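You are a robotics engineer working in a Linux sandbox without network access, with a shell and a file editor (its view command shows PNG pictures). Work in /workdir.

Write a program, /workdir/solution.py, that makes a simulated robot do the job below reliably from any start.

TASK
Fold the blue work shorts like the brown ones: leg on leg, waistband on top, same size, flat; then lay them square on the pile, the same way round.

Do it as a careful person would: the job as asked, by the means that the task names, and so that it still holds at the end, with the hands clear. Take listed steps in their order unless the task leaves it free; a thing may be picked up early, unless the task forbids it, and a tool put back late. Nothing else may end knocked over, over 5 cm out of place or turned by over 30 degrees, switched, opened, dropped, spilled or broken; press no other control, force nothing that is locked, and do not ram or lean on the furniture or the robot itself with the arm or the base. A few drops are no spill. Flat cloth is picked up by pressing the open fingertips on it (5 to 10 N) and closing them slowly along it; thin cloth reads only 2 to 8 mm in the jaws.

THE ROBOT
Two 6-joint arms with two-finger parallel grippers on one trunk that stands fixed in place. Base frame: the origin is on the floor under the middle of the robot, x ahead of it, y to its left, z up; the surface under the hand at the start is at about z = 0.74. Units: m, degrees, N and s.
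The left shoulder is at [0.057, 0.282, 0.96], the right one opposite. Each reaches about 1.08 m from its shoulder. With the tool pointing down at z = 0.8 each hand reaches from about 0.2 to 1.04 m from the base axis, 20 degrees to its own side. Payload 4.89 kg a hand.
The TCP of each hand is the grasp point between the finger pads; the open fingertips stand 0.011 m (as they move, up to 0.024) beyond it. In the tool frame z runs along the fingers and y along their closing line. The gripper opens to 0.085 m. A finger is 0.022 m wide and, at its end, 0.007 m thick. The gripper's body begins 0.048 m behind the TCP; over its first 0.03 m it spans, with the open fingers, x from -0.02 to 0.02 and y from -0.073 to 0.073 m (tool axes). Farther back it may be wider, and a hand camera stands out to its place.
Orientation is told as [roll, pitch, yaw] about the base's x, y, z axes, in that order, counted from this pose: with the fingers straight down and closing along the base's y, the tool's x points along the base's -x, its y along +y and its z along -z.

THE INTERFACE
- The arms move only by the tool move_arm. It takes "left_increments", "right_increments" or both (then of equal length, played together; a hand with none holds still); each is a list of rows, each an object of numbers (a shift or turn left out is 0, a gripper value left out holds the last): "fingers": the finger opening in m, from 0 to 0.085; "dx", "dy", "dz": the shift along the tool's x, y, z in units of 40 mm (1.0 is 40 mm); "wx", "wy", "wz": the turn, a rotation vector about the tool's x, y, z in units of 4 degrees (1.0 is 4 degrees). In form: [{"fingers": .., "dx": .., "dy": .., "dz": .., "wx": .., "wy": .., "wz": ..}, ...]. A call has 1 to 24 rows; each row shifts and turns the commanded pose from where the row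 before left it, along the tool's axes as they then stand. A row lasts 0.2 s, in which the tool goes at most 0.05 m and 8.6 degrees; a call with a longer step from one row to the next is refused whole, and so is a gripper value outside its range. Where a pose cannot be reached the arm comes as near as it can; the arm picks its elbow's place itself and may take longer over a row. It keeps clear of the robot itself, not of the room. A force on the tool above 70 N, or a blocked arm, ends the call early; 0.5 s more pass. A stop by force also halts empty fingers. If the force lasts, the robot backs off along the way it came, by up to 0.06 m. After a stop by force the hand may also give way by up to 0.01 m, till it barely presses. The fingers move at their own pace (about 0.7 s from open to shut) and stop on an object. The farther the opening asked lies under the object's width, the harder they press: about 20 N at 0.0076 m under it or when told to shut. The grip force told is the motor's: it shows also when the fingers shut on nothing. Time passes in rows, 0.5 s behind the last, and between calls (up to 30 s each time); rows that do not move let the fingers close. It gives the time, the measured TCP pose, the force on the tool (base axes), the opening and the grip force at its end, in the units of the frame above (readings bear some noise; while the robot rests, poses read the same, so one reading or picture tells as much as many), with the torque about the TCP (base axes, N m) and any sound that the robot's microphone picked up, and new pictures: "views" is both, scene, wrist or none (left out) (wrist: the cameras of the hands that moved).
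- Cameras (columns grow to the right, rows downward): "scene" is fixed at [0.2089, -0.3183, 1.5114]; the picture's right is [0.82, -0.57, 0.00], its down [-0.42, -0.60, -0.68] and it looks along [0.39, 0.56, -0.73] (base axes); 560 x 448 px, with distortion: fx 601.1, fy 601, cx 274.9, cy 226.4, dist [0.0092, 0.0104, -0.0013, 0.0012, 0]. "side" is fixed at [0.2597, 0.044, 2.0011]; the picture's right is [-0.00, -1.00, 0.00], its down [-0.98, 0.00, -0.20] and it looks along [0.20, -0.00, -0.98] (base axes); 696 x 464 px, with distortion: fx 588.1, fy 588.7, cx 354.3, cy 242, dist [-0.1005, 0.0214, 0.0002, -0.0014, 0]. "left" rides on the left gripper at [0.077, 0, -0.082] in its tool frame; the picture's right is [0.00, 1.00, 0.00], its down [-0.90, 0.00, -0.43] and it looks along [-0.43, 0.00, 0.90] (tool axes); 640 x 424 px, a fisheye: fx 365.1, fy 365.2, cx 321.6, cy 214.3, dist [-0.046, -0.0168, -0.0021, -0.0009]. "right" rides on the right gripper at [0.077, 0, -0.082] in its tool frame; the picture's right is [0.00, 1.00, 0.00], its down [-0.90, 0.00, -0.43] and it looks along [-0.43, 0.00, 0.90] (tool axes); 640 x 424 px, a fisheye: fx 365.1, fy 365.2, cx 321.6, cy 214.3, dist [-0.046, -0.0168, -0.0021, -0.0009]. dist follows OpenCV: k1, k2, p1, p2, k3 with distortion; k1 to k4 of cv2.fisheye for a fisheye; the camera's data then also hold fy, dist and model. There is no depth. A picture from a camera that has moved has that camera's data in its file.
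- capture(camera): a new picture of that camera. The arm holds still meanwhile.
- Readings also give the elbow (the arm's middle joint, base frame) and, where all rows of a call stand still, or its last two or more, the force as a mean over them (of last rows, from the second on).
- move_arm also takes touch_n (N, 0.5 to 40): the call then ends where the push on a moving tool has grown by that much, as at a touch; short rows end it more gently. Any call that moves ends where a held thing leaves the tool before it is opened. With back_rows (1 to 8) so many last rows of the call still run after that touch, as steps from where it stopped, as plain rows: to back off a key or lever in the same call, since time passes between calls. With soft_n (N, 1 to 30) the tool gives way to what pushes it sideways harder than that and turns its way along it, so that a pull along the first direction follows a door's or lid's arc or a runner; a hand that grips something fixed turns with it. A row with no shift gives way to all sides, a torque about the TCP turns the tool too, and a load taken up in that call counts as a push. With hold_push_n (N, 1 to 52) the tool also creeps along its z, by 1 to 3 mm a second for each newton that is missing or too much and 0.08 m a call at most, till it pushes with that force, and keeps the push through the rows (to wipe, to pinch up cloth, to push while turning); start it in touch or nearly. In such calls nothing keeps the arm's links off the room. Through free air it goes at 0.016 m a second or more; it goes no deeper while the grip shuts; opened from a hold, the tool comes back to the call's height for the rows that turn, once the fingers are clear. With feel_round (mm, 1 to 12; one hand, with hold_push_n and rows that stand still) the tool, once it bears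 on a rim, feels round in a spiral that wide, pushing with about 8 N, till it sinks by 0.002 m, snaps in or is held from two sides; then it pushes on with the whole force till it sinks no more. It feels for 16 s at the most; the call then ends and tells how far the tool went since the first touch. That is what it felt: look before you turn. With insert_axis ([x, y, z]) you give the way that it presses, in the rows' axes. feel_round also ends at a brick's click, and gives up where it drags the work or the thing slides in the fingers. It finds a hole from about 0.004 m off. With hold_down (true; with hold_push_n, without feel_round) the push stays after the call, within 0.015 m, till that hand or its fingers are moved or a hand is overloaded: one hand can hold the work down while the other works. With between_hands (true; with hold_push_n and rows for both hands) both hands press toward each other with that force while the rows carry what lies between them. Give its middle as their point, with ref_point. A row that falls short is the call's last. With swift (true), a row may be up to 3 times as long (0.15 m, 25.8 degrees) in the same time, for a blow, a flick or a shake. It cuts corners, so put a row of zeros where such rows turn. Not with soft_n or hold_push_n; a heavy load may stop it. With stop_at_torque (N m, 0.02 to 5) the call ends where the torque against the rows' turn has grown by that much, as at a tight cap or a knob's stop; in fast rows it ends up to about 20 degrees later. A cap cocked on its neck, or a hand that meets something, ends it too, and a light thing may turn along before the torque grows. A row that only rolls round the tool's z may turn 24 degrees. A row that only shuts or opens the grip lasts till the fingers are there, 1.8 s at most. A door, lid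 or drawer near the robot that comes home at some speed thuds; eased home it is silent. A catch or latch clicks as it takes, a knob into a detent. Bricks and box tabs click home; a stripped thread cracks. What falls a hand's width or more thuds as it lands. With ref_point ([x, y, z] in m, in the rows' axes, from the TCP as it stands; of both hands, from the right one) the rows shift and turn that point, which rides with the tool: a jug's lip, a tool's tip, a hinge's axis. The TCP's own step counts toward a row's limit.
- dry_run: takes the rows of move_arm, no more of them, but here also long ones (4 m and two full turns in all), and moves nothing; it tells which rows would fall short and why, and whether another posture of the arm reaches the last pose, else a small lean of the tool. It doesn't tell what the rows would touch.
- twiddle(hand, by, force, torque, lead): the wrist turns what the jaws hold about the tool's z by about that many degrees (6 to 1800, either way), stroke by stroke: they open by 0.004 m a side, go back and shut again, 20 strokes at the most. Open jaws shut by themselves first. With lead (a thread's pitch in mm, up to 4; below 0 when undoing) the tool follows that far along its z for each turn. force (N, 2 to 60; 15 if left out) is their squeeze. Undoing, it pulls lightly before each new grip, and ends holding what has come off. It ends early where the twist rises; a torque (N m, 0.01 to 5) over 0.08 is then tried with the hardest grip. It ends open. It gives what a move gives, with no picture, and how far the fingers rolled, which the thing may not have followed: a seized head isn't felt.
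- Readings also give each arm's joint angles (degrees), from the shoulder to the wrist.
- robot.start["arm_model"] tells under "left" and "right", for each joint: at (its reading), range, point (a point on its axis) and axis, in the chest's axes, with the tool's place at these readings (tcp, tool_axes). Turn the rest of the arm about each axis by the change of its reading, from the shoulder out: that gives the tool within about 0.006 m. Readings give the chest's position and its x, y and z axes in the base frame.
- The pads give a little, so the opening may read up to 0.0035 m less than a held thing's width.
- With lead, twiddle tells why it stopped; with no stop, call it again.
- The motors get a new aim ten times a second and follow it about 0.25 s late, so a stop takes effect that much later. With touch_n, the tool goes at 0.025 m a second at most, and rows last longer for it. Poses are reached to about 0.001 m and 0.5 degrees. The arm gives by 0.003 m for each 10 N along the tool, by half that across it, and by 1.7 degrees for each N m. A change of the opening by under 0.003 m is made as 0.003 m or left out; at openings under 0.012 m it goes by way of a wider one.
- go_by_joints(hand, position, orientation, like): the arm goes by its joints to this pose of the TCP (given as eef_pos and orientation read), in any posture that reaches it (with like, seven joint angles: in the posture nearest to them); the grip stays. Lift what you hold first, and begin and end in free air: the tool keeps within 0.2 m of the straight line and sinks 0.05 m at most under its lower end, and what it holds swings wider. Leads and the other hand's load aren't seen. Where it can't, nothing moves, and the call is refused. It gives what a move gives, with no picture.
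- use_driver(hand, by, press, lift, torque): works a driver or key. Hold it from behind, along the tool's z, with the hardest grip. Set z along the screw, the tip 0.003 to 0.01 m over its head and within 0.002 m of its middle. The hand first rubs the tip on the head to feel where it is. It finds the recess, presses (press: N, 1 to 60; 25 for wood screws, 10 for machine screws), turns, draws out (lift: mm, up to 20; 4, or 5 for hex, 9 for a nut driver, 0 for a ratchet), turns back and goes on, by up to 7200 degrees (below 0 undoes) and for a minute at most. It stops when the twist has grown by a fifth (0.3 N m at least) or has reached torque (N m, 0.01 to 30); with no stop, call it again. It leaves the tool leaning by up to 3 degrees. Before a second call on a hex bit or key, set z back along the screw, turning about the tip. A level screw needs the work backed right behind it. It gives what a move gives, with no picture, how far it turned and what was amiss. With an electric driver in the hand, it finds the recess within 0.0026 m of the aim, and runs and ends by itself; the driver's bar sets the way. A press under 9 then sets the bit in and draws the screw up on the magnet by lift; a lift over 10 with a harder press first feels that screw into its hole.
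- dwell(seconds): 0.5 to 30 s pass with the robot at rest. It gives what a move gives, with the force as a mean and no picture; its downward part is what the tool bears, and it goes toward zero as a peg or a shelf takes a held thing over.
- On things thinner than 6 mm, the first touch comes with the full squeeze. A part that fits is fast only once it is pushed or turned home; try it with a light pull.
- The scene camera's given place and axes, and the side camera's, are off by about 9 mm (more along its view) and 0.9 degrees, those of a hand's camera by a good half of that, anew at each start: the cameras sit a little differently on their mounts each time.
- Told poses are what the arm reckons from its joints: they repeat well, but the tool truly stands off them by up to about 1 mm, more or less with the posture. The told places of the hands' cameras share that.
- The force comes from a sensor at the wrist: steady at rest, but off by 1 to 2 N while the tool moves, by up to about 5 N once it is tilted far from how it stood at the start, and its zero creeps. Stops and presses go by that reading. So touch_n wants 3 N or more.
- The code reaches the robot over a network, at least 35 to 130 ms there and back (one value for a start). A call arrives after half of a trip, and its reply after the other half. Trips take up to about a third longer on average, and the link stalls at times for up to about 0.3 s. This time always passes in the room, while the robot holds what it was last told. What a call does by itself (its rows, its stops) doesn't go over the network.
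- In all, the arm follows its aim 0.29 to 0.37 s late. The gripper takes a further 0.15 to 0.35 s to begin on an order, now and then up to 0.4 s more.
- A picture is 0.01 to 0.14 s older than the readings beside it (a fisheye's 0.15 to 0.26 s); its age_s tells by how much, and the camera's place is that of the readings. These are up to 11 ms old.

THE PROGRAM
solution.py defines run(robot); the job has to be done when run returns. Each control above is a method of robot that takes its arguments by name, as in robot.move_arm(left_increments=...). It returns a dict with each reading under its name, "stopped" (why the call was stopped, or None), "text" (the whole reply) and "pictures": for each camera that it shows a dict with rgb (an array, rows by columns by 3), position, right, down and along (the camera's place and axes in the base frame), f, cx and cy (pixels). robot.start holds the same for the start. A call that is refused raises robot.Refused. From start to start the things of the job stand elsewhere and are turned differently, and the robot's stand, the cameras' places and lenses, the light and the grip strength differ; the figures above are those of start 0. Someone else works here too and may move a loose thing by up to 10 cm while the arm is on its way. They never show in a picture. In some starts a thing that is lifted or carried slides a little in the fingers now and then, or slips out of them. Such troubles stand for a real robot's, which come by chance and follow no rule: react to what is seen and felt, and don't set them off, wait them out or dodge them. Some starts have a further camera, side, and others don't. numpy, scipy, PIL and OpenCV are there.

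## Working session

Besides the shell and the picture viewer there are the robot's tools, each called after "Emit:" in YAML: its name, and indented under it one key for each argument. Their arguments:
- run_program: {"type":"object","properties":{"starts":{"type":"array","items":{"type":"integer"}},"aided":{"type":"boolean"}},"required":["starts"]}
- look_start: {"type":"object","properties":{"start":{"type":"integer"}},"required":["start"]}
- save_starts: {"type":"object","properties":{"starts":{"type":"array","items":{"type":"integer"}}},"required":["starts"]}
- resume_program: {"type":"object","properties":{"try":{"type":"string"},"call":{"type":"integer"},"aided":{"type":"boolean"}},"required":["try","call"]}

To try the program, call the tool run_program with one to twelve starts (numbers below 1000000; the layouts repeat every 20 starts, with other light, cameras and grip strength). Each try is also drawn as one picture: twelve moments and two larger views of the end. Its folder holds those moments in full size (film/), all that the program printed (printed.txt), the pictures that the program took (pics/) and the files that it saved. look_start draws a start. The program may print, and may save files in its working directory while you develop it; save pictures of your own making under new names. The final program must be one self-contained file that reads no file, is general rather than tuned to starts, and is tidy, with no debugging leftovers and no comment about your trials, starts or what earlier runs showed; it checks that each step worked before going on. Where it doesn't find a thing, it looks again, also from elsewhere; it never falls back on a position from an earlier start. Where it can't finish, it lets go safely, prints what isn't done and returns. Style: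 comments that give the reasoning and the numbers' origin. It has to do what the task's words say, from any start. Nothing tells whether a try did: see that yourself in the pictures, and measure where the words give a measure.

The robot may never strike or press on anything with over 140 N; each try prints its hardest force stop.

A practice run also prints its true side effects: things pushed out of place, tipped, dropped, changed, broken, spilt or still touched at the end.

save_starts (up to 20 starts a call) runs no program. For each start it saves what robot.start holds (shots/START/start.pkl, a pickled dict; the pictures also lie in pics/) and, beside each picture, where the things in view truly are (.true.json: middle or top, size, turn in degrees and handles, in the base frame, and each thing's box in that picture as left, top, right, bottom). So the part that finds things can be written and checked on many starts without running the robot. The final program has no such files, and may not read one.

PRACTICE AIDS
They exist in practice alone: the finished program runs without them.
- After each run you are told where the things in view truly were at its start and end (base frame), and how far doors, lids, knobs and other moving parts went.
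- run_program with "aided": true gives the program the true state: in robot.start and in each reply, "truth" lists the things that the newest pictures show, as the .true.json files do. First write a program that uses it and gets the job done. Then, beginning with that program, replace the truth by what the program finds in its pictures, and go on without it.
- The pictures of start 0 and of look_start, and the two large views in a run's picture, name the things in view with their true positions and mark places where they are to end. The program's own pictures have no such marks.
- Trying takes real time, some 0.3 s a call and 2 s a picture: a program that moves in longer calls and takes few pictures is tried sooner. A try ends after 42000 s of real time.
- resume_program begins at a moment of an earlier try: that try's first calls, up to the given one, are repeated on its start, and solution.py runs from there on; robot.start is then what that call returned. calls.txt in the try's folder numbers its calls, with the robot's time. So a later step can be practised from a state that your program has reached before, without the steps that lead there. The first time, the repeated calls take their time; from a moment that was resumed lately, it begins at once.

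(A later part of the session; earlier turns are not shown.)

View /workdir/work/t.png

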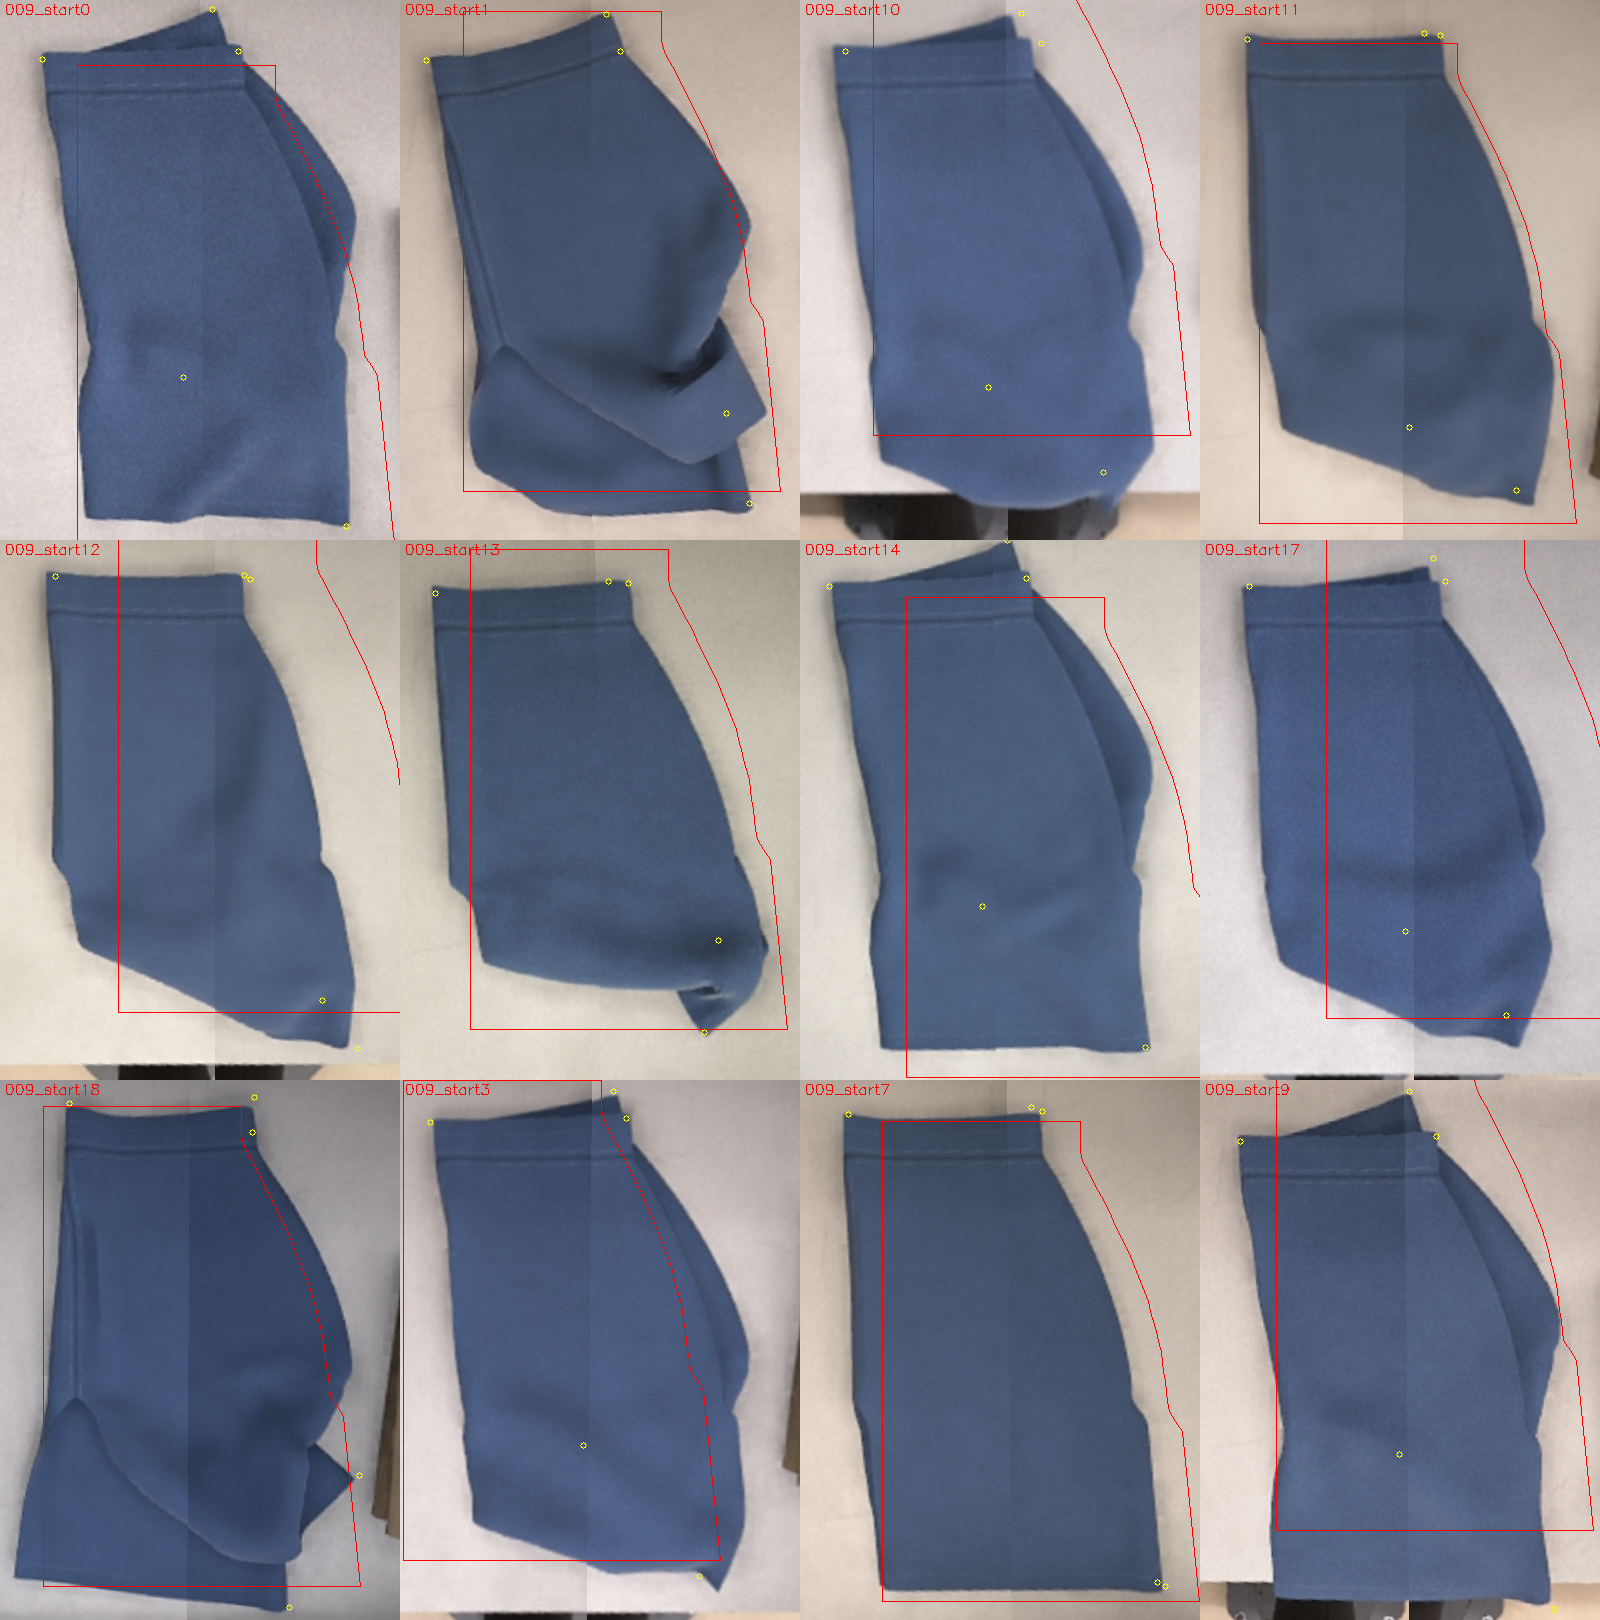

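```bash
cd /workdir; ls; ls work; ls runs; wc -l work/*.py solution.py
```

```text
pics
runs
shots
solution.py
start0
work
an1.py
cam.py
chk.py
dbg.py
e1.py
e2.py
e3.py
e4.py
fake.py
flog.py
fparts.py
halves.py
kin.py
kin2.py
lay.pkl
lib.py
m_left.png
m_right.png
m_scene.png
m_side.png
main.py
main_edge.py
mont.py
o1.py
p1.py
pick.py
pile.png
s8.py
scan1.py
scan2.py
scan3.py
scan4.py
scan5.py
scan6.py
scan7.py
scan8.py
scan9.py
sum.py
sum2.py
t.png
t2.png
tile.py
tops.py
variants.py
vis1.py
zoom.py
002_start1
003_start0
004_start2
004_start7
004_start8
005_start0
005_start14
005_start2
005_start4
005_start7
005_start8
006_start0
006_start1
006_start13
006_start14
006_start15
006_start17
006_start19
006_start2
006_start4
006_start5
006_start7
006_start8
007_start0
007_start1
007_start2
007_start3
008_start0
008_start1
008_start10
008_start11
008_start12
008_start13
008_start14
008_start17
008_start18
008_start3
008_start7
008_start9
009_start0
009_start1
009_start10
009_start11
009_start12
009_start13
009_start14
009_start17
009_start18
009_start3
009_start7
009_start9
    25 work/an1.py
     8 work/cam.py
    13 work/chk.py
    23 work/dbg.py
    27 work/e1.py
    38 work/e2.py
    46 work/e3.py
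    77 work/e4.py
    97 work/fake.py
     7 work/flog.py
     8 work/fparts.py
    15 work/halves.py
    58 work/kin.py
    31 work/kin2.py
   100 work/lib.py
   667 work/main.py
   719 work/main_edge.py
    12 work/mont.py
    22 work/o1.py
    23 work/p1.py
    21 work/pick.py
    18 work/s8.py
    25 work/scan1.py
    27 work/scan2.py
     8 work/scan3.py
    29 work/scan4.py
    33 work/scan5.py
    20 work/scan6.py
    33 work/scan7.py
    26 work/scan8.py
    20 work/scan9.py
    14 work/sum.py
     9 work/sum2.py
    14 work/tile.py
    26 work/tops.py
     3 work/variants.py
    17 work/vis1.py
    14 work/zoom.py
   693 solution.py
  3066 total
```

```bash
cd /workdir; sed -n 1,420p work/main.py
```

```text
"""Fold the blue shorts like the brown ones and lay them on the pile.

1. The hand cameras look straight down and give the outlines of shorts and pile.
2. Both hands pinch the left side seam, lay that leg on the other and smooth it.
3. Both hands pinch all layers one pile length below the waistband and lift.
   The legs swing in under the waist part, and the packet is set down flat.
4. It is then drawn onto the pile, waistband first, and looked at.

Cloth is described in its own frame: u runs from hem to waistband, v to the left.
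Lengths are in m, angles in degrees, forces in N.
"""
import itertools
import math

import cv2
import numpy as np
from scipy.ndimage import gaussian_filter1d
from scipy.spatial.transform import Rotation, Slerp

HANDS = ("left", "right")
UP = np.array([0.0, 0.0, 1.0])
DOWN = np.diag([-1.0, 1.0, -1.0])  # the tool's axes at orientation [0, 0, 0]
OPEN = 0.085
FINGER_WIDTH, FINGER_THICKNESS = 0.022, 0.007

TABLE = 0.74    # as given; the first pinch feels the exact height
LAYER = 0.004   # one leg: two plies of 2 mm
PACKET = 4 * LAYER
PILE_HEIGHT = 2 * PACKET

MIDDLE_OPENING = 0.085
MIDDLE_FORCE = 12.0
FROM_HEM, FROM_WAIST = 0.10, 0.04
MIDDLE_SWAY = -25
STACK_OPENING = 0.07   # fold 2: wide enough to draw the lower leg up as well
STACK_FORCE = 13.0     # lighter fingers skim the top leg, much heavier ones cannot slide
STACK_LEAN = 20.0      # the wrists lean apart, as they would meet 0.2 m from each other
V = {}  #DBG


class Trouble(Exception):
    """A step did not work."""


# ---------------------------------------------------------------- geometry

def turn(axis, angle):
    return Rotation.from_euler(axis, angle, degrees=True).as_matrix()


def attitude(yaw=0.0, ahead=0.0, left=0.0, spin=0.0):
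    """Tool axes: spun about the fingers, which lean left and ahead in a frame turned by yaw."""
    return turn("z", yaw) @ turn("y", -ahead) @ turn("x", left) @ turn("z", spin) @ DOWN


def finger_reach(opening):
    """How far the fingertips stand beyond the TCP: 0.024 shut, 0.011 open, on a 57 mm link."""
    swing = max(opening / 2 - 0.006, 0.0)
    return 0.024 - 0.057 + math.sqrt(0.057 ** 2 - swing ** 2)


def toe_offset(axes, opening=0.0):
    """From the TCP to the toe, the middle between the fingertips' lowest edges."""
    side = np.clip(axes[2, 0] / 0.1, -1, 1)
    return axes[:, 2] * finger_reach(opening) - axes[:, 0] * side * FINGER_WIDTH / 2


def toe_at(point, axes, opening=0.0):
    """The tool pose that puts the toe at this point."""
    return point - toe_offset(axes, opening), axes


def withdrawn(tcp, axes):
    """Where a hand goes after it has let go."""
    return tcp - 0.08 * axes[:, 2] + 0.01 * UP, axes


# ---------------------------------------------------------------- room for the arms

def arm_links(hand, tcp, along):
    """Capsules (end, end, radius) round an arm, and its spare reach, for arrays of poses.

    The lengths are those between the joint axes in robot.start["arm_model"].
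    """
    side = 1 if hand == "left" else -1
    upper, fore = 0.425, 0.392
    wrist = tcp - 0.242 * along
    base = np.array([0.06, 0.42 * side, 0.96]) + 0 * wrist
    dx, dy = (wrist - base)[..., 0], (wrist - base)[..., 1]
    pan = np.arctan2(dy, dx) + side * np.arcsin(np.minimum(0.134 / np.hypot(dx, dy), 1))
    out = np.stack([np.cos(pan), np.sin(pan), 0 * pan], -1)
    across = np.cross(UP, out)
    inward = -side * across
    neck = np.cross(along, across)
    neck /= np.linalg.norm(neck, axis=-1, keepdims=True)
    knuckle = wrist - 0.1 * neck
    far, high = ((knuckle - base) * out).sum(-1), (knuckle - base)[..., 2]
    span = np.hypot(far, high)
    bend = np.arccos(np.clip((span ** 2 - upper ** 2 - fore ** 2) / (2 * upper * fore), -1, 1))
    rise = np.arctan2(high, far) + np.arctan2(fore * np.sin(bend), upper + fore * np.cos(bend))
    elbow = base + upper * (np.cos(rise)[..., None] * out + np.sin(rise)[..., None] * UP)
    fore_end = knuckle - 0.127 * inward
    return [(base, base + 0.155 * inward, 0.062),
            (base + 0.138 * inward, elbow + 0.138 * inward, 0.056),
            (elbow + 0.165 * inward, elbow, 0.062),
            (elbow, fore_end, 0.042),
            (fore_end - 0.025 * inward, knuckle, 0.042),
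            (knuckle - 0.025 * neck, wrist, 0.042),
            (wrist - 0.025 * along, tcp - 0.1 * along, 0.042),
            (tcp - 0.1 * along, tcp - 0.04 * along, 0.055)], np.minimum(3 * (upper + fore - span), span - 0.166)


def capsule_gap(one, other):
    def dot(a, b):
        return (a * b).sum(-1)

    u, v, w = one[1] - one[0], other[1] - other[0], one[0] - other[0]
    uu, uv, vv, uw, vw = dot(u, u), dot(u, v), dot(v, v), dot(u, w), dot(v, w)
    s = np.clip((uv * vw - vv * uw) / np.maximum(uu * vv - uv * uv, 1e-12), 0, 1)
    t = np.clip((uv * s + vw) / vv, 0, 1)
    s = np.clip((uv * t - uw) / uu, 0, 1)
    return np.linalg.norm(w + s[..., None] * u - t[..., None] * v, axis=-1) - one[2] - other[2]


def room(paths):
    """For each two-handed path, the least room that the arms have along it.

    The robot halts at about 0.03 m of it, and where an elbow is straight or fully bent.
    """
    links, gaps = {}, []
    for hand in HANDS:
        tcp = np.array([[p for p, _ in path[hand]] for path in paths])
        along = np.array([[axes[:, 2] for _, axes in path[hand]] for path in paths])
        links[hand], spare = arm_links(hand, tcp, along)
        gaps.append(0.03 + spare)
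        gaps += [capsule_gap(a, b) + 0.015 for a in links[hand][:2] for b in links[hand][4:]]
    gaps += [capsule_gap(a, b) for a in links["left"][3:] for b in links["right"]]
    return np.min(gaps, axis=(0, 2))


def best_choice(choices, path_of, cost_of):
    """The cheapest choice that leaves 0.06 m of room; failing that, the roomiest."""
    paths = [path_of(*choice) for choice in choices]
    rooms = room([{h: path[h] + [withdrawn(*path[h][-1])] for h in HANDS} for path in paths])
    costs = np.array([cost_of(*choice) for choice in choices])
    best = int(np.argmax(np.minimum(rooms, 0.06) - 1e-4 * costs))
    note("plan", choice=choices[best], room=rooms[best])  #DBG
    if rooms[best] < 0.025:
        raise Trouble("the arms cannot reach there together")
    return choices[best]


# ---------------------------------------------------------------- seeing

CELL = 0.002
GRID_X, GRID_Y = np.arange(0.05, 1.1, CELL), np.arange(-1.0, 0.75, CELL)
GRID = np.stack(np.meshgrid(GRID_X, GRID_Y, indexing="ij"), -1)
FINGER_ROW = 250  # the hand's own fingers stay below this row of its picture
TINT = 0.22       # half way across an edge from the table to either cloth, in log(blue / red)


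def fisheye(picture, points):
    """Columns and rows at which a hand camera shows these points."""
    ray = points - np.asarray(picture["position"])
    x, y, z = (ray @ np.asarray(picture[axis]) for axis in ("right", "down", "along"))
    radius = np.hypot(x, y) + 1e-9
    angle = np.minimum(np.arctan2(radius, z), 1.3)
    scale = angle * np.polyval([*picture["dist"][::-1], 1.0], angle ** 2) / radius
    return picture["cx"] + picture["f"] * x * scale, picture["cy"] + picture["fy"] * y * scale


def tint_of(rgb):
    return np.log((rgb[..., 2] + 4.0) / (rgb[..., 0] + 4.0))


def mount_error(picture):
    """How far the camera sits to the right of its told place, from where it sees the open pads."""
    band = cv2.GaussianBlur(picture["rgb"].max(-1).astype(np.float32), (0, 0), 1.2)[305:345]
    step = np.gradient(np.log(band + 10), axis=1)
    middle = round(picture["cx"])
    near, far = 85, 150  # the pads' inner edges lie about 120 columns from the middle
    left = middle - near - np.argmax(step[:, middle - near:middle - far:-1], axis=1)
    right = middle + near + np.argmin(step[:, middle + near:middle + far], axis=1)
    columns = np.median(left + right) / 2 - picture["cx"]
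    return float(np.clip(-columns * 0.125 / picture["f"], -0.01, 0.01))  # pads 0.125 m away


class Camera:
    """A hand camera, with the table's colour as its white and its sideways error taken out."""

    def __init__(self, picture):
        self.shift = mount_error(picture)
        rgb = picture["rgb"][:FINGER_ROW].reshape(-1, 3).astype(float)
        bright = rgb.min(1)
        self.white = np.median(tint_of(rgb[bright >= np.percentile(bright, 75)]))

    def colours(self, picture, points):
        """The colours at these points, NaN where the picture does not show them."""
        column, row = fisheye(picture, points - self.shift * np.asarray(picture["right"]))
        smooth = cv2.GaussianBlur(picture["rgb"].astype(np.float32), (0, 0), 0.8)
        rgb = cv2.remap(smooth, column.astype(np.float32), row.astype(np.float32), cv2.INTER_LINEAR)
        rgb[(row < 2) | (row > FINGER_ROW) | (abs(column - picture["cx"]) > 280)] = np.nan
        return rgb

    def top_view(self, pictures, height):
        """Tint and brightness of each cell at this height, from the picture most nearly above it."""
        points = np.dstack([GRID, np.full(GRID.shape[:2], height)])
        rgb, best = np.full(points.shape, np.nan), np.full(GRID.shape[:2], np.inf)
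        for picture in pictures:
            seen = self.colours(picture, points)
            off = np.linalg.norm(GRID - picture["position"][:2], axis=-1)
            use = ~np.isnan(seen[..., 0]) & (off < best)
            rgb[use], best[use] = seen[use], off[use]
        return tint_of(rgb) - self.white, rgb.sum(-1)


def disc(radius):
    return cv2.getStructuringElement(cv2.MORPH_ELLIPSE, (2 * round(radius / CELL) + 1,) * 2)


def patches(mask):
    """The filled patches of a mask that are big enough for a garment, largest first."""
    mask = cv2.morphologyEx(mask.astype(np.uint8), cv2.MORPH_CLOSE, disc(0.004))
    mask = cv2.morphologyEx(mask, cv2.MORPH_OPEN, disc(0.004))
    rims, _ = cv2.findContours(mask, cv2.RETR_EXTERNAL, cv2.CHAIN_APPROX_NONE)
    rims = sorted(rims, key=cv2.contourArea, reverse=True)
    return [cv2.drawContours(np.zeros_like(mask), [rim], 0, 1, -1) > 0
            for rim in rims if cv2.contourArea(rim) * CELL ** 2 > 0.02]


def rim_of(mask):
    return mask & ~(cv2.erode(mask.astype(np.uint8), disc(CELL)) > 0)


def cut_off(mask, tint):
    """Whether a patch runs out of the pictures."""
    return np.isnan(tint[cv2.dilate(mask.astype(np.uint8), disc(0.006)) > 0]).any()


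class Frame:
    """A place on the table with the directions u and v."""

    def __init__(self, centre, yaw):
        self.centre, self.yaw, self.axes = np.array(centre, float), yaw, turn("z", yaw)

    def point(self, u, v, z):
        return np.append(self.centre, z) + self.axes @ [u, v, 0.0]

    def locate(self, points):
        return (points[..., :2] - self.centre) @ self.axes[:2, :2]


class Outline(Frame):
    """A garment seen from above, in a frame at the middle of its bounding rectangle."""

    def __init__(self, mask, yaw=None):
        self.mask, self.points = mask, GRID[mask]
        self.area = mask.sum() * CELL ** 2
        yaw = self.edge_direction() if yaw is None else yaw
        turned = Frame((0, 0), yaw)
        low, high = np.percentile(turned.locate(self.points), [0.05, 99.95], axis=0)
        super().__init__(turned.point(*(low + high) / 2, 0)[:2], yaw)
        self.length, self.width = high - low + CELL
        self.own = self.locate(self.points)

    def edge_direction(self):
        """The turn, within 45 degrees, at which most of the rim runs along or across."""
        rim = GRID[rim_of(self.mask)]
        rim = rim + np.random.default_rng(0).uniform(-CELL / 2, CELL / 2, rim.shape)  # hides the grid

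        def lined_up(yaw):
            own = np.sort(rim @ turn("z", yaw)[:2, :2], axis=0)
            return sum((np.searchsorted(c, c + 0.004) - np.arange(len(c))).sum() for c in own.T)

        return float(max(np.arange(-45, 45, 0.25), key=lined_up))

    def facing(self, emptiness):
        """This outline turned by the quarter turns that make a given part of it the emptiest."""
        turns = [Outline(self.mask, self.yaw + quarter) for quarter in (0, 90, -90, 180)]
        return min(turns, key=lambda outline: emptiness(outline, *outline.own.T).sum())

    def sides(self, u):
        """The right and the left edge at u."""
        v = self.own[abs(self.own[:, 0] - u) < 0.004, 1]
        if not len(v):
            raise Trouble("no cloth where it should lie")
        return v.min(), v.max()


# ---------------------------------------------------------------- moving

class Arms:
    def __init__(self, robot):
        self.robot, self.now = robot, robot.start

    def pose(self, hand):
        axes = turn("xyz", self.now[hand + "_orientation"]) @ DOWN
        return np.array(self.now[hand + "_eef_pos"], float), axes

    def toe(self, hand):
        tcp, axes = self.pose(hand)
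        return tcp + toe_offset(axes, self.gap(hand))

    def gap(self, hand):
        return self.now[hand + "_finger_gap"]

    def holds(self, hand):
        """Pinched cloth reads from 2 mm for one ply to 12 mm for both legs."""
        return 0.0012 < self.gap(hand) < 0.02

    def send(self, rows, **options):
        self.now = self.robot.move_arm(**{h + "_increments": r for h, r in rows.items()}, **options)
        note("call", arms=self, options=options, rows=len(next(iter(rows.values()))))  #DBG

    @staticmethod
    def row(shift, twist=(0, 0, 0), fingers=None):
        """A row from a shift in m and a turn in degrees, both in the tool's axes."""
        values = [*np.divide(shift, 0.04), *np.divide(twist, 4.0)]
        row = dict(zip(("dx", "dy", "dz", "wx", "wy", "wz"), map(float, values)))
        return row if fingers is None else {**row, "fingers": float(fingers)}

    def follow(self, paths, fingers=None, step=0.045, twist=8.0, **options):
        """Takes each hand through its poses, in step with the other. True if they arrived."""
        last = {hand: self.pose(hand) for hand in paths}
        rows = {hand: [] for hand in paths}
        for goals in zip(*paths.values()):
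            legs = {h: (p - last[h][0], Rotation.from_matrix([last[h][1], axes]))
                    for h, (p, axes) in zip(paths, goals)}
            count = max(math.ceil(max(np.linalg.norm(shift) / step,
                                      math.degrees((ends[0].inv() * ends[1]).magnitude()) / twist, 1))
                        for shift, ends in legs.values())
            for hand, (shift, ends) in legs.items():
                steps = Slerp([0, count], ends)(range(count + 1))
                for i in range(count):
                    back = steps[i].inv()
                    spin = (back * steps[i + 1]).as_rotvec(degrees=True)
                    rows[hand].append(self.row(back.apply(shift / count), spin, fingers))
            last = dict(zip(paths, goals))
        total = len(rows[hand])
        for part in np.array_split(range(total), math.ceil(total / 24)):
            self.send({hand: [rows[hand][i] for i in part] for hand in rows}, **options)
            if self.now["stopped"]:
                return False
        # A call that runs out of room ends early without a stop, so compare with the goal.
        return all(np.linalg.norm(self.pose(hand)[0] - last[hand][0]) < 0.012 for hand in paths)

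    def go(self, goals, **options):
        """A straight move that has to arrive; it is taken up again once after an early end."""
        for _ in range(2):
            if self.follow({hand: [goal] for hand, goal in goals.items()}, **options):
                return
        raise Trouble("a hand did not get where it was sent")

    def shift(self, hands, by, **options):
        self.go({hand: (self.pose(hand)[0] + by, self.pose(hand)[1]) for hand in hands}, **options)

    def pinch(self, grips, opening, force, slide=(0, 0, 0)):
        """Presses the open fingertips on the cloth and shuts them along it, while the tool slides.

        grips gives each hand's toe and axes. True if both hands then hold cloth.
        """
        self.go({h: toe_at(p + 0.003 * UP, axes, opening) for h, (p, axes) in grips.items()},
                fingers=opening, step=0.03)
        widths = np.linspace(opening, 0.004, round(opening / 0.008) + 1)
        rows = {}
        for hand, (_, axes) in grips.items():
            rows[hand] = [{}] * 5  # a second for the push to build up
            for before, width in zip(widths, widths[1:]):
                # The fingers grow longer as they shut; the push control takes up the rest.
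                back = 0.7 * (finger_reach(width) - finger_reach(before))
                shift = axes.T @ slide / (len(widths) - 1) - [0, 0, back]
                rows[hand].append(self.row(shift, fingers=width))
            rows[hand].append({"fingers": 0.0})
        self.send(rows, hold_push_n=force)
        if self.now["stopped"] or any(self.gap(hand) > 0.016 for hand in grips):
            self.send({hand: [{"fingers": 0.0}] * 3 for hand in grips}, hold_push_n=force / 2)
        return all(self.holds(hand) for hand in grips)

    def release(self, opening=0.05):
        """Opens, rising by as much as a leaning hand's lower finger sinks, and lifts clear."""
        paths = {}
        for hand in HANDS:
            tcp, axes = self.pose(hand)
            paths[hand] = [(tcp + UP * abs(axes[2, 1]) * opening / 2, axes)] * 4
        self.follow(paths, fingers=opening)
        note("opened", arms=self, shots=1)  #DBG
        self.go({hand: withdrawn(*path[0]) for hand, path in paths.items()}, step=0.02)


# ---------------------------------------------------------------- the job

class Job:
    # The left camera's long side lies across the table. The right hand looks with the spin
    # that it has for the second fold, and always from the same height, so that its errors
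    # cancel between shorts and pile.
    VIEW = {"left": attitude(ahead=-4), "right": attitude(left=12, spin=-90)}
    REST = (np.array([0.45, 0.33, 1.05]), DOWN)  # the left hand, out of the right one's way
    ASIDE = (np.array([0.48, -0.38, 1.1]), DOWN)  # the right hand, out of the left one's view

    def __init__(self, robot):
        self.robot, self.arms = robot, Arms(robot)
        self.cameras, self.table = {}, TABLE
        self.stage = "find the shorts"

    # -- looking

    def look(self, hand, centre, spread):
        """Two pictures from 0.48 m up, each of a strip 0.34 m wide, to either side of a centre."""
        axes = self.VIEW[hand]
        across = np.array([1.0, 0, 0]) if hand == "left" else np.array([0, 1.0, 0])
        camera = axes @ [0.077, 0, -0.082] + (across * 0.07 if hand == "left" else 0)
        spots = [np.append(centre, TABLE + 0.48) + across * s * spread - camera for s in (-1, 1)]
        pictures = []
        for spot in sorted(spots, key=lambda p: np.linalg.norm(p - self.arms.pose(hand)[0])):
            # The rows of rest let the fingers open and make up for the picture's age.
            self.arms.follow({hand: [(spot, axes)] * 3}, fingers=OPEN, views="wrist")
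            pictures.append(self.arms.now["pictures"][hand])
        if hand not in self.cameras:
            self.cameras[hand] = Camera(pictures[0])
        return pictures
```

```bash
cd /workdir; sed -n 420,667p work/main.py; cat work/dbg.py work/variants.py
```

```text
        return pictures

    def find(self, hand, centre, spread, pick, what):
        """Looks for a patch that pick accepts; looks again over it if it is cut off, or round about."""
        others = [np.add(centre, step) for step in ((0.1, 0), (-0.08, 0), (0, 0.15), (0, -0.15))]
        for _ in range(6):
            mask, tint = pick(self.cameras_view(hand, centre, spread))
            if mask is not None and not cut_off(mask, tint):
                return mask
            if mask is None and not others:
                break
            centre = others.pop(0) if mask is None else GRID[mask].mean(0)
            spread = min(spread + 0.03, 0.16)
        raise Trouble("could not see " + what)

    def cameras_view(self, hand, centre, spread):
        pictures = self.look(hand, centre, spread)
        return lambda height: self.cameras[hand].top_view(pictures, height)

    def find_blue(self, hand, centre, spread, height):
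        def pick(view):
            tint, _ = view(height)
            return next(iter(patches(tint > TINT)), None), tint

        return self.find(hand, centre, spread, pick, "the blue shorts")

    def find_shorts(self, centre):
        """The flat shorts; the gap between the legs tells the hem from the waistband."""
        mask = self.find_blue("left", centre, 0.16, self.table + LAYER)
        return Outline(mask).facing(lambda o, u, v: (u < -0.3 * o.length) & (abs(v) < 0.02))

    def find_pile(self, centre, spread, area):
        """The pile's top, about as big as area; its empty corner lies right of the waistband."""
        def pick(view):
            tint, light = view(self.table + PILE_HEIGHT)
            found = [m for m in patches(tint < -TINT) if m.sum() * CELL ** 2 < 1.6 * area]
            found.sort(key=lambda m: (cut_off(m, tint), np.linalg.norm(GRID[m].mean(0) - centre)))
            if not found:
                return None, tint
            # The sides of the pile and the rim of the lower pair are in shade.
            lit = found[0] & (light > 0.8 * np.nanmedian(light[found[0]]))
            return next(iter(patches(lit)), found[0]), tint

        mask = self.find("right", centre, spread, pick, "the pile")
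        return Outline(mask).facing(lambda o, u, v: (u > o.length / 2 - 0.05) & (v < 0.08 - o.width / 2))

    def unmoved(self, hand, outline, spot, height):
        """Whether the hand's last picture shows the cloth round a spot as the outline has it."""
        tint, _ = self.cameras[hand].top_view([self.arms.now["pictures"][hand]], height)
        near = ~np.isnan(tint) & (np.linalg.norm(GRID - spot[:2], axis=-1) < 0.1)
        unlike = (near & ((tint > TINT) != outline.mask)).astype(np.uint8)
        return not cv2.erode(unlike, disc(0.008)).any()

    def centre_line(self, hand, shorts, u):
        """The v about which the close view is most nearly mirrored: the seam, or the gap between the legs."""
        step = 0.0005
        vs = np.arange(-0.07, 0.07 + step / 2, step)
        points = np.array([[shorts.point(w, v, self.table + LAYER) for v in vs]
                           for w in np.arange(u - 0.07, u - 0.02, 0.001)])
        light = np.log(self.cameras[hand].colours(self.arms.now["pictures"][hand], points).sum(-1))
        profile = np.nan_to_num(np.nanmean(light, axis=0))
        detail = profile - gaussian_filter1d(profile, 0.004 / step, mode="nearest")
        match, middles = np.convolve(detail, detail), np.linspace(vs[0], vs[-1], 2 * len(vs) - 1)
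        return float(middles[np.argmax(np.where(abs(middles) < 0.02, match, -np.inf))])

    # -- lifting and laying down

    def carry(self, paths, **options):
        if not self.arms.follow(paths, **options) or not all(self.arms.holds(hand) for hand in HANDS):
            raise Trouble("the shorts did not stay in both hands all the way")

    # -- first fold

    def plan_legs(self, shorts, pile, us):
        hang = shorts.width / 2 - MIDDLE_OPENING / 2 + 0.006
        end = hang - shorts.width / 2

        def place_of(y, yaw):
            return Frame((0.26 + shorts.length / 2, y), yaw)

        def path_of(lean_left, lean_right, y, yaw, sway):
            place, paths = place_of(y, yaw), {}
            for hand, lean in zip(HANDS, (lean_left, lean_right)):
                def at(frame, v, z, roll):
                    axes = frame.axes @ turn("x", roll) @ attitude(ahead=lean)
                    return toe_at(frame.point(us[hand], v, self.table + z), axes)

                first = sway if hand == "left" else 0
                lifted = Frame((place.centre[0], shorts.centre[1]), shorts.yaw)
                paths[hand] = [at(shorts, 0, 0.1, 0), at(lifted, 0, hang + 0.04, first),
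                               at(place, end - hang - 0.01, hang + 0.04, first)]
                paths[hand] += [at(place, end - (hang + 0.01) * (1 - t), hang * (1 - t) + V.get("low1", 0.012) * t,
                                   first + (MIDDLE_SWAY - first) * t) for t in np.linspace(0, 1, 5)]
            return paths

        def clear_of_pile(y, yaw):
            u, v = place_of(y, yaw).locate(pile.points).T
            return not ((abs(u) < shorts.length / 2 + 0.03) & (v > -shorts.width / 2 - 0.04)).any()

        places = [p for p in itertools.product(np.arange(0.06, 0.25, 0.04), (0, -10)) if clear_of_pile(*p)]
        choices = [(a, b, *p, sway) for a in (-15, -5, 5) for b in (0, 10, 20, 30) for p in places for sway in (0, -20)]
        choice = best_choice(choices, path_of, lambda a, b, y, yaw, sway: abs(a) + abs(b) + abs(yaw) + abs(sway) / 5)
        return dict(zip(HANDS, choice)), place_of(*choice[2:4]), path_of(*choice)

    def fold_legs(self, shorts, pile):
        """Lifts the shorts by their centre line and lays them down leg on leg. None if not caught."""
        arms = self.arms
        us = {"left": FROM_HEM - shorts.length / 2, "right": shorts.length / 2 - FROM_WAIST}
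        leans, place, paths = self.plan_legs(shorts, pile, us)
        axes = {hand: attitude(shorts.yaw, leans[hand]) for hand in HANDS}
        spots = {hand: shorts.point(us[hand], 0, self.table + LAYER) for hand in HANDS}
        hovers = {h: toe_at(spots[h] - 0.075 * axes[h][:, 2], axes[h], MIDDLE_OPENING) for h in HANDS}
        if not arms.follow({h: [hovers[h]] * 3 for h in HANDS}, fingers=MIDDLE_OPENING, views="wrist"):
            raise Trouble("a hand did not get over the shorts")
        errors = {hand: self.centre_line(hand, shorts, us[hand]) for hand in HANDS}
        still = [self.unmoved(hand, shorts, spots[hand], self.table + LAYER) for hand in HANDS]
        note("hover", arms=arms, errors=errors, why=str(still))  #DBG
        grips = {h: (shorts.point(us[h], errors[h], self.table + LAYER), axes[h]) for h in HANDS}
        if not arms.pinch(grips, MIDDLE_OPENING, MIDDLE_FORCE):
            raise Trouble("no pinch")
        note("pinched", arms=arms, table=[arms.toe(h)[2] for h in HANDS], shots=2, views=1)  #DBG
        self.carry({hand: path[:1] for hand, path in paths.items()}, step=0.025)
        note("raised", arms=arms, shots=2, views=1)  #DBG
        self.carry({hand: path[1:3] for hand, path in paths.items()}, step=0.025, twist=4)
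        note("hung", arms=arms, shots=2)  #DBG
        self.carry({hand: path[3:] for hand, path in paths.items()}, step=0.025)
        note("draped", arms=arms, shots=2)  #DBG
        arms.release(V.get("open1", 0.04))
        return place

    # -- second fold and laying down

    @staticmethod
    def stack_axes(hand, yaw, ahead=0.0):
        """Jaws closing along u, with the wrists leaning apart."""
        return attitude(yaw, ahead, -STACK_LEAN if hand == "left" else STACK_LEAN, spin=-90)

    def drape(self, place, top, hold, hang):
        """Plans the way from where the waistband touches down to where the fold ends.

        hold gives each toe's (u, v) on the laid packet, hang the cloth below the toes.
        """
        def path_of(start, first, last):
            paths = {}
            for hand, (u, v) in hold.items():
                high, low = top + hang, top + PACKET + LAYER
                way = [(start, high + 0.04, first)]
                way += [(start + (u - start) * t, high + (low - high) * t, first + (last - first) * t)
                        for t in np.linspace(0, 1, 5)]
                paths[hand] = [toe_at(place.point(w, v, z), self.stack_axes(hand, place.yaw, ahead))
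                               for w, z, ahead in way]
            return paths

        # Starting a little beyond the far edge, the packet is drawn taut at the end.
        ideal = hold["left"][0] + hang + 0.01
        choices = list(itertools.product(ideal - np.arange(0, 0.07, 0.02), range(0, 61, 10), range(-40, 31, 5)))
        return path_of(*best_choice(choices, path_of, lambda start, first, last: (
            2000 * (ideal - start) + abs(first - 20) / 5 + abs(last - V.get("last", 15)) / 2)))

    def lay(self, origin, place, top, hold, hang):
        arms = self.arms
        paths = self.drape(place, top, hold, hang)
        rise = {hand: paths[hand][0][0][2] - arms.pose(hand)[0][2] for hand in HANDS}
        # Rising toward the waistband, the cloth peels off the table instead of being dragged.
        self.carry({h: [(arms.pose(h)[0] + origin.axes @ [0.1, 0, rise[h]], self.stack_axes(h, origin.yaw, 10))]
                    for h in HANDS}, step=0.03)
        note("lifted", arms=arms, shots=2)  #DBG
        self.carry({hand: path[:1] for hand, path in paths.items()}, step=0.03, twist=4)
        self.carry({hand: path[1:] for hand, path in paths.items()}, step=0.025)
        note("laid", arms=arms, shots=1)  #DBG
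        arms.release()

    def grip_across(self, grips, opening, force, slide=(0, 0, 0)):
        for hand in ("right", "left"):
            self.arms.go({hand: toe_at(grips[hand][0] + 0.06 * UP, grips[hand][1], opening)}, fingers=opening)
        if not self.arms.pinch(grips, opening, force, slide):
            raise Trouble("the fingers did not catch the shorts")

    def run(self):
        arms = self.arms
        arms.go({"right": self.ASIDE})
        shorts = self.find_shorts((0.54, 0.08))
        arms.go({"left": self.REST})
        self.stage = "find the pile"
        pile = self.find_pile((0.48, -0.46), 0.13, shorts.area / 3)
        arms.go({"right": self.ASIDE})
        note("found", arms=arms, shorts=shorts, pile=pile)  #DBG

        self.stage = "lay leg on leg"
        place = self.fold_legs(shorts, pile)
        arms.go({"left": self.REST})

        self.stage = "fold the legs under the waist"
        middle = place.point(0, -shorts.width / 4, 0)[:2]
        half = Outline(self.find_blue("right", middle, 0.08, self.table + 2 * LAYER))
        note("half", arms=arms, half=half, pile=pile, shots=2)  #DBG
        u = half.length / 2 - pile.length - V.get("extra", 0.004)
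        right, left = half.sides(u)[0], half.width / 2
        vs = {"left": left - 0.04, "right": right + 0.033}
        self.grip_across({h: (half.point(u, vs[h], self.table + 3 * LAYER), self.stack_axes(h, half.yaw)) for h in HANDS},
                         STACK_OPENING, STACK_FORCE)
        note("pinched2", arms=arms, shots=1)  #DBG
        hang = half.length / 2 - u - STACK_OPENING / 2 + 0.006
        slack = {"left": -0.001, "right": 0.001}
        hold = {h: (pile.length / 2 - hang, half.locate(arms.toe(h))[1] + slack[h]) for h in HANDS}
        spot = Frame([0.56, half.centre[1]], 0.0)
        self.lay(half, spot, self.table, hold, hang)
        arms.go({"left": self.REST})
        packet = Outline(self.find_blue("right", spot.centre, 0.08, self.table + PACKET))
        note("packet", arms=arms, packet=packet, shots=2)  #DBG

        self.stage = "lay them on the pile"
        pile = self.find_pile(pile.centre, 0.08, shorts.area / 3)
        W, d, ahead = V.get("W3", 0.06), V.get("d3", 0.042), V.get("a3", 14)
        u = -packet.length / 2 + d - W / 2
        right, left = packet.sides(-packet.length / 2 + d)[0], packet.width / 2
        vs = {"left": left - 0.045, "right": right + 0.033}
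        z = self.table + PACKET + 0.004 - W / 2 * math.sin(math.radians(ahead))
        slide = packet.axes @ turn("y", -ahead) @ [(W - 0.012) / 2 * V.get("s3", 1), 0, 0]
        self.grip_across({h: (packet.point(u, vs[h], z), self.stack_axes(h, packet.yaw, ahead)) for h in HANDS},
                         W, V.get("F3", 9), slide)
        note("pinched3", arms=arms, shots=1)  #DBG
        hang = packet.length - d + 0.008
        side = (pile.width - packet.width) / 2
        hold = {h: (packet.length / 2 - hang, packet.locate(arms.toe(h))[1] + side + slack[h]) for h in HANDS}
        self.lay(packet, pile, self.table + PILE_HEIGHT, hold, hang)
        arms.go({"left": self.REST})
        laid = Outline(self.find_blue("right", pile.centre, 0.08, self.table + PILE_HEIGHT + PACKET))
        note("done", arms=arms, laid=laid, pile=pile, shots=2)  #DBG
        if V.get("press"):  #DBG
            axes = attitude(pile.yaw, -20, 0, spin=0)  #DBG
            for v in (-0.075, 0.02, 0.11):  #DBG
                arms.follow({"right": [toe_at(pile.point(-pile.length / 2 + 0.012, v, self.table + z), axes, 0.04) for z in (0.1, 0.055)]}, fingers=0.04)  #DBG
                arms.send({"right": [{}] * 7}, hold_push_n=V["press"])  #DBG
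                arms.shift(["right"], 0.06 * UP)  #DBG
            laid = Outline(self.find_blue("right", pile.centre, 0.08, self.table + PILE_HEIGHT + PACKET))  #DBG
            note("pressed", arms=arms, laid=laid, pile=pile, shots=2)  #DBG


def run(robot):
    setup(robot)  #DBG
    job = Job(robot)
    try:
        job.run()
    except (Trouble, robot.Refused) as trouble:
        print(f"Not done: could not {job.stage} ({trouble}).")
        note("trouble", arms=job.arms, why=str(trouble), shots=2)  #DBG
        job.arms.release()


import json, time
STARTS={0:(0.6939,0.2731),1:(0.6283,0.2895),2:(0.5982,0.2788),3:(0.5271,0.4109),4:(0.5044,0.3116),5:(0.5563,0.2639),6:(0.5354,0.3783),7:(0.4976,0.2579),8:(0.7184,0.3392),9:(0.5138,0.303),10:(0.5472,0.3207),11:(0.4791,0.3695),12:(0.5002,0.3448),13:(0.6248,0.3194),14:(0.6616,0.4165),15:(0.5022,0.2509),16:(0.6201,0.3722),17:(0.6624,0.4007),18:(0.6663,0.4212),19:(0.5864,0.2561)}
T0=time.time(); SHOTS=True; LOG='log.jsonl'
def setup(robot):
    p=np.array(robot.start['left_eef_pos'][:2])
    k=min(STARTS,key=lambda k:np.linalg.norm(np.array(STARTS[k])-p))
    V.clear(); V.update(VARIANTS.get(k,{})); globals().update({a:b for a,b in V.items() if a.isupper()})
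    note('start',k=k,v=V,truth=robot.start.get('truth'))
def note(tag,arms=None,shots=0,views=0,**kw):
    d=dict(tag=tag,shots=shots,real=round(time.time()-T0),stop=None)
    for k,x in kw.items(): d[k]=dict(c=x.centre,yaw=x.yaw,L=x.length,W=x.width,A=x.area) if isinstance(x,Outline) else x
    if arms:
        l=arms.now; truth=l.get('truth') or []
        if shots and SHOTS:
            for c in (['scene'],['scene','side'])[shots-1]+['left','right']*views:
                try: r=arms.robot.capture(camera=c); truth=(r.get('truth') or [])+truth
                except arms.robot.Refused: pass
        d.update(t=l['time_s'],stop=l['stopped'] if tag=='call' else None,blue=next((t for t in truth if 'blue' in t['name']),None),brown=[t for t in truth if 'brown' in t['name']])
        if tag=='call': d['text']=[s for s in l['text'].split('\n') if not s.startswith(('left_','right_','chest','time_s'))][:3]
        for h in HANDS: d[h]=dict(p=l[h+'_eef_pos'],o=l[h+'_orientation'],F=l[h+'_contact_force'],gap=l[h+'_finger_gap'],grip=l[h+'_finger_force'])
    with open(LOG,'a') as f: f.write(json.dumps(d,default=lambda x:np.asarray(x).tolist())+'\n')
VARIANTS={0:dict(press=10),3:dict(FROM_HEM=0.13,press=20),9:dict(FROM_HEM=0.07),12:dict(FROM_HEM=0.16,s3=0.5),13:dict(FROM_HEM=0.2,FROM_WAIST=0.03),
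 1:dict(FROM_HEM=0.13,MIDDLE_FORCE=8,press=10),10:dict(FROM_HEM=0.13,MIDDLE_SWAY=0,last=30),18:dict(FROM_HEM=0.13,MIDDLE_OPENING=0.07,FROM_WAIST=0.07),
 14:dict(MIDDLE_SWAY=-35,MIDDLE_FORCE=16,press=20),17:dict(FROM_HEM=0.145,FROM_WAIST=0.07,MIDDLE_SWAY=-15,W3=0.05,d3=0.035),7:dict(FROM_HEM=0.115,FROM_WAIST=0.025,low1=0.02),11:dict(FROM_HEM=0.16,MIDDLE_OPENING=0.065,a3=0)}
```

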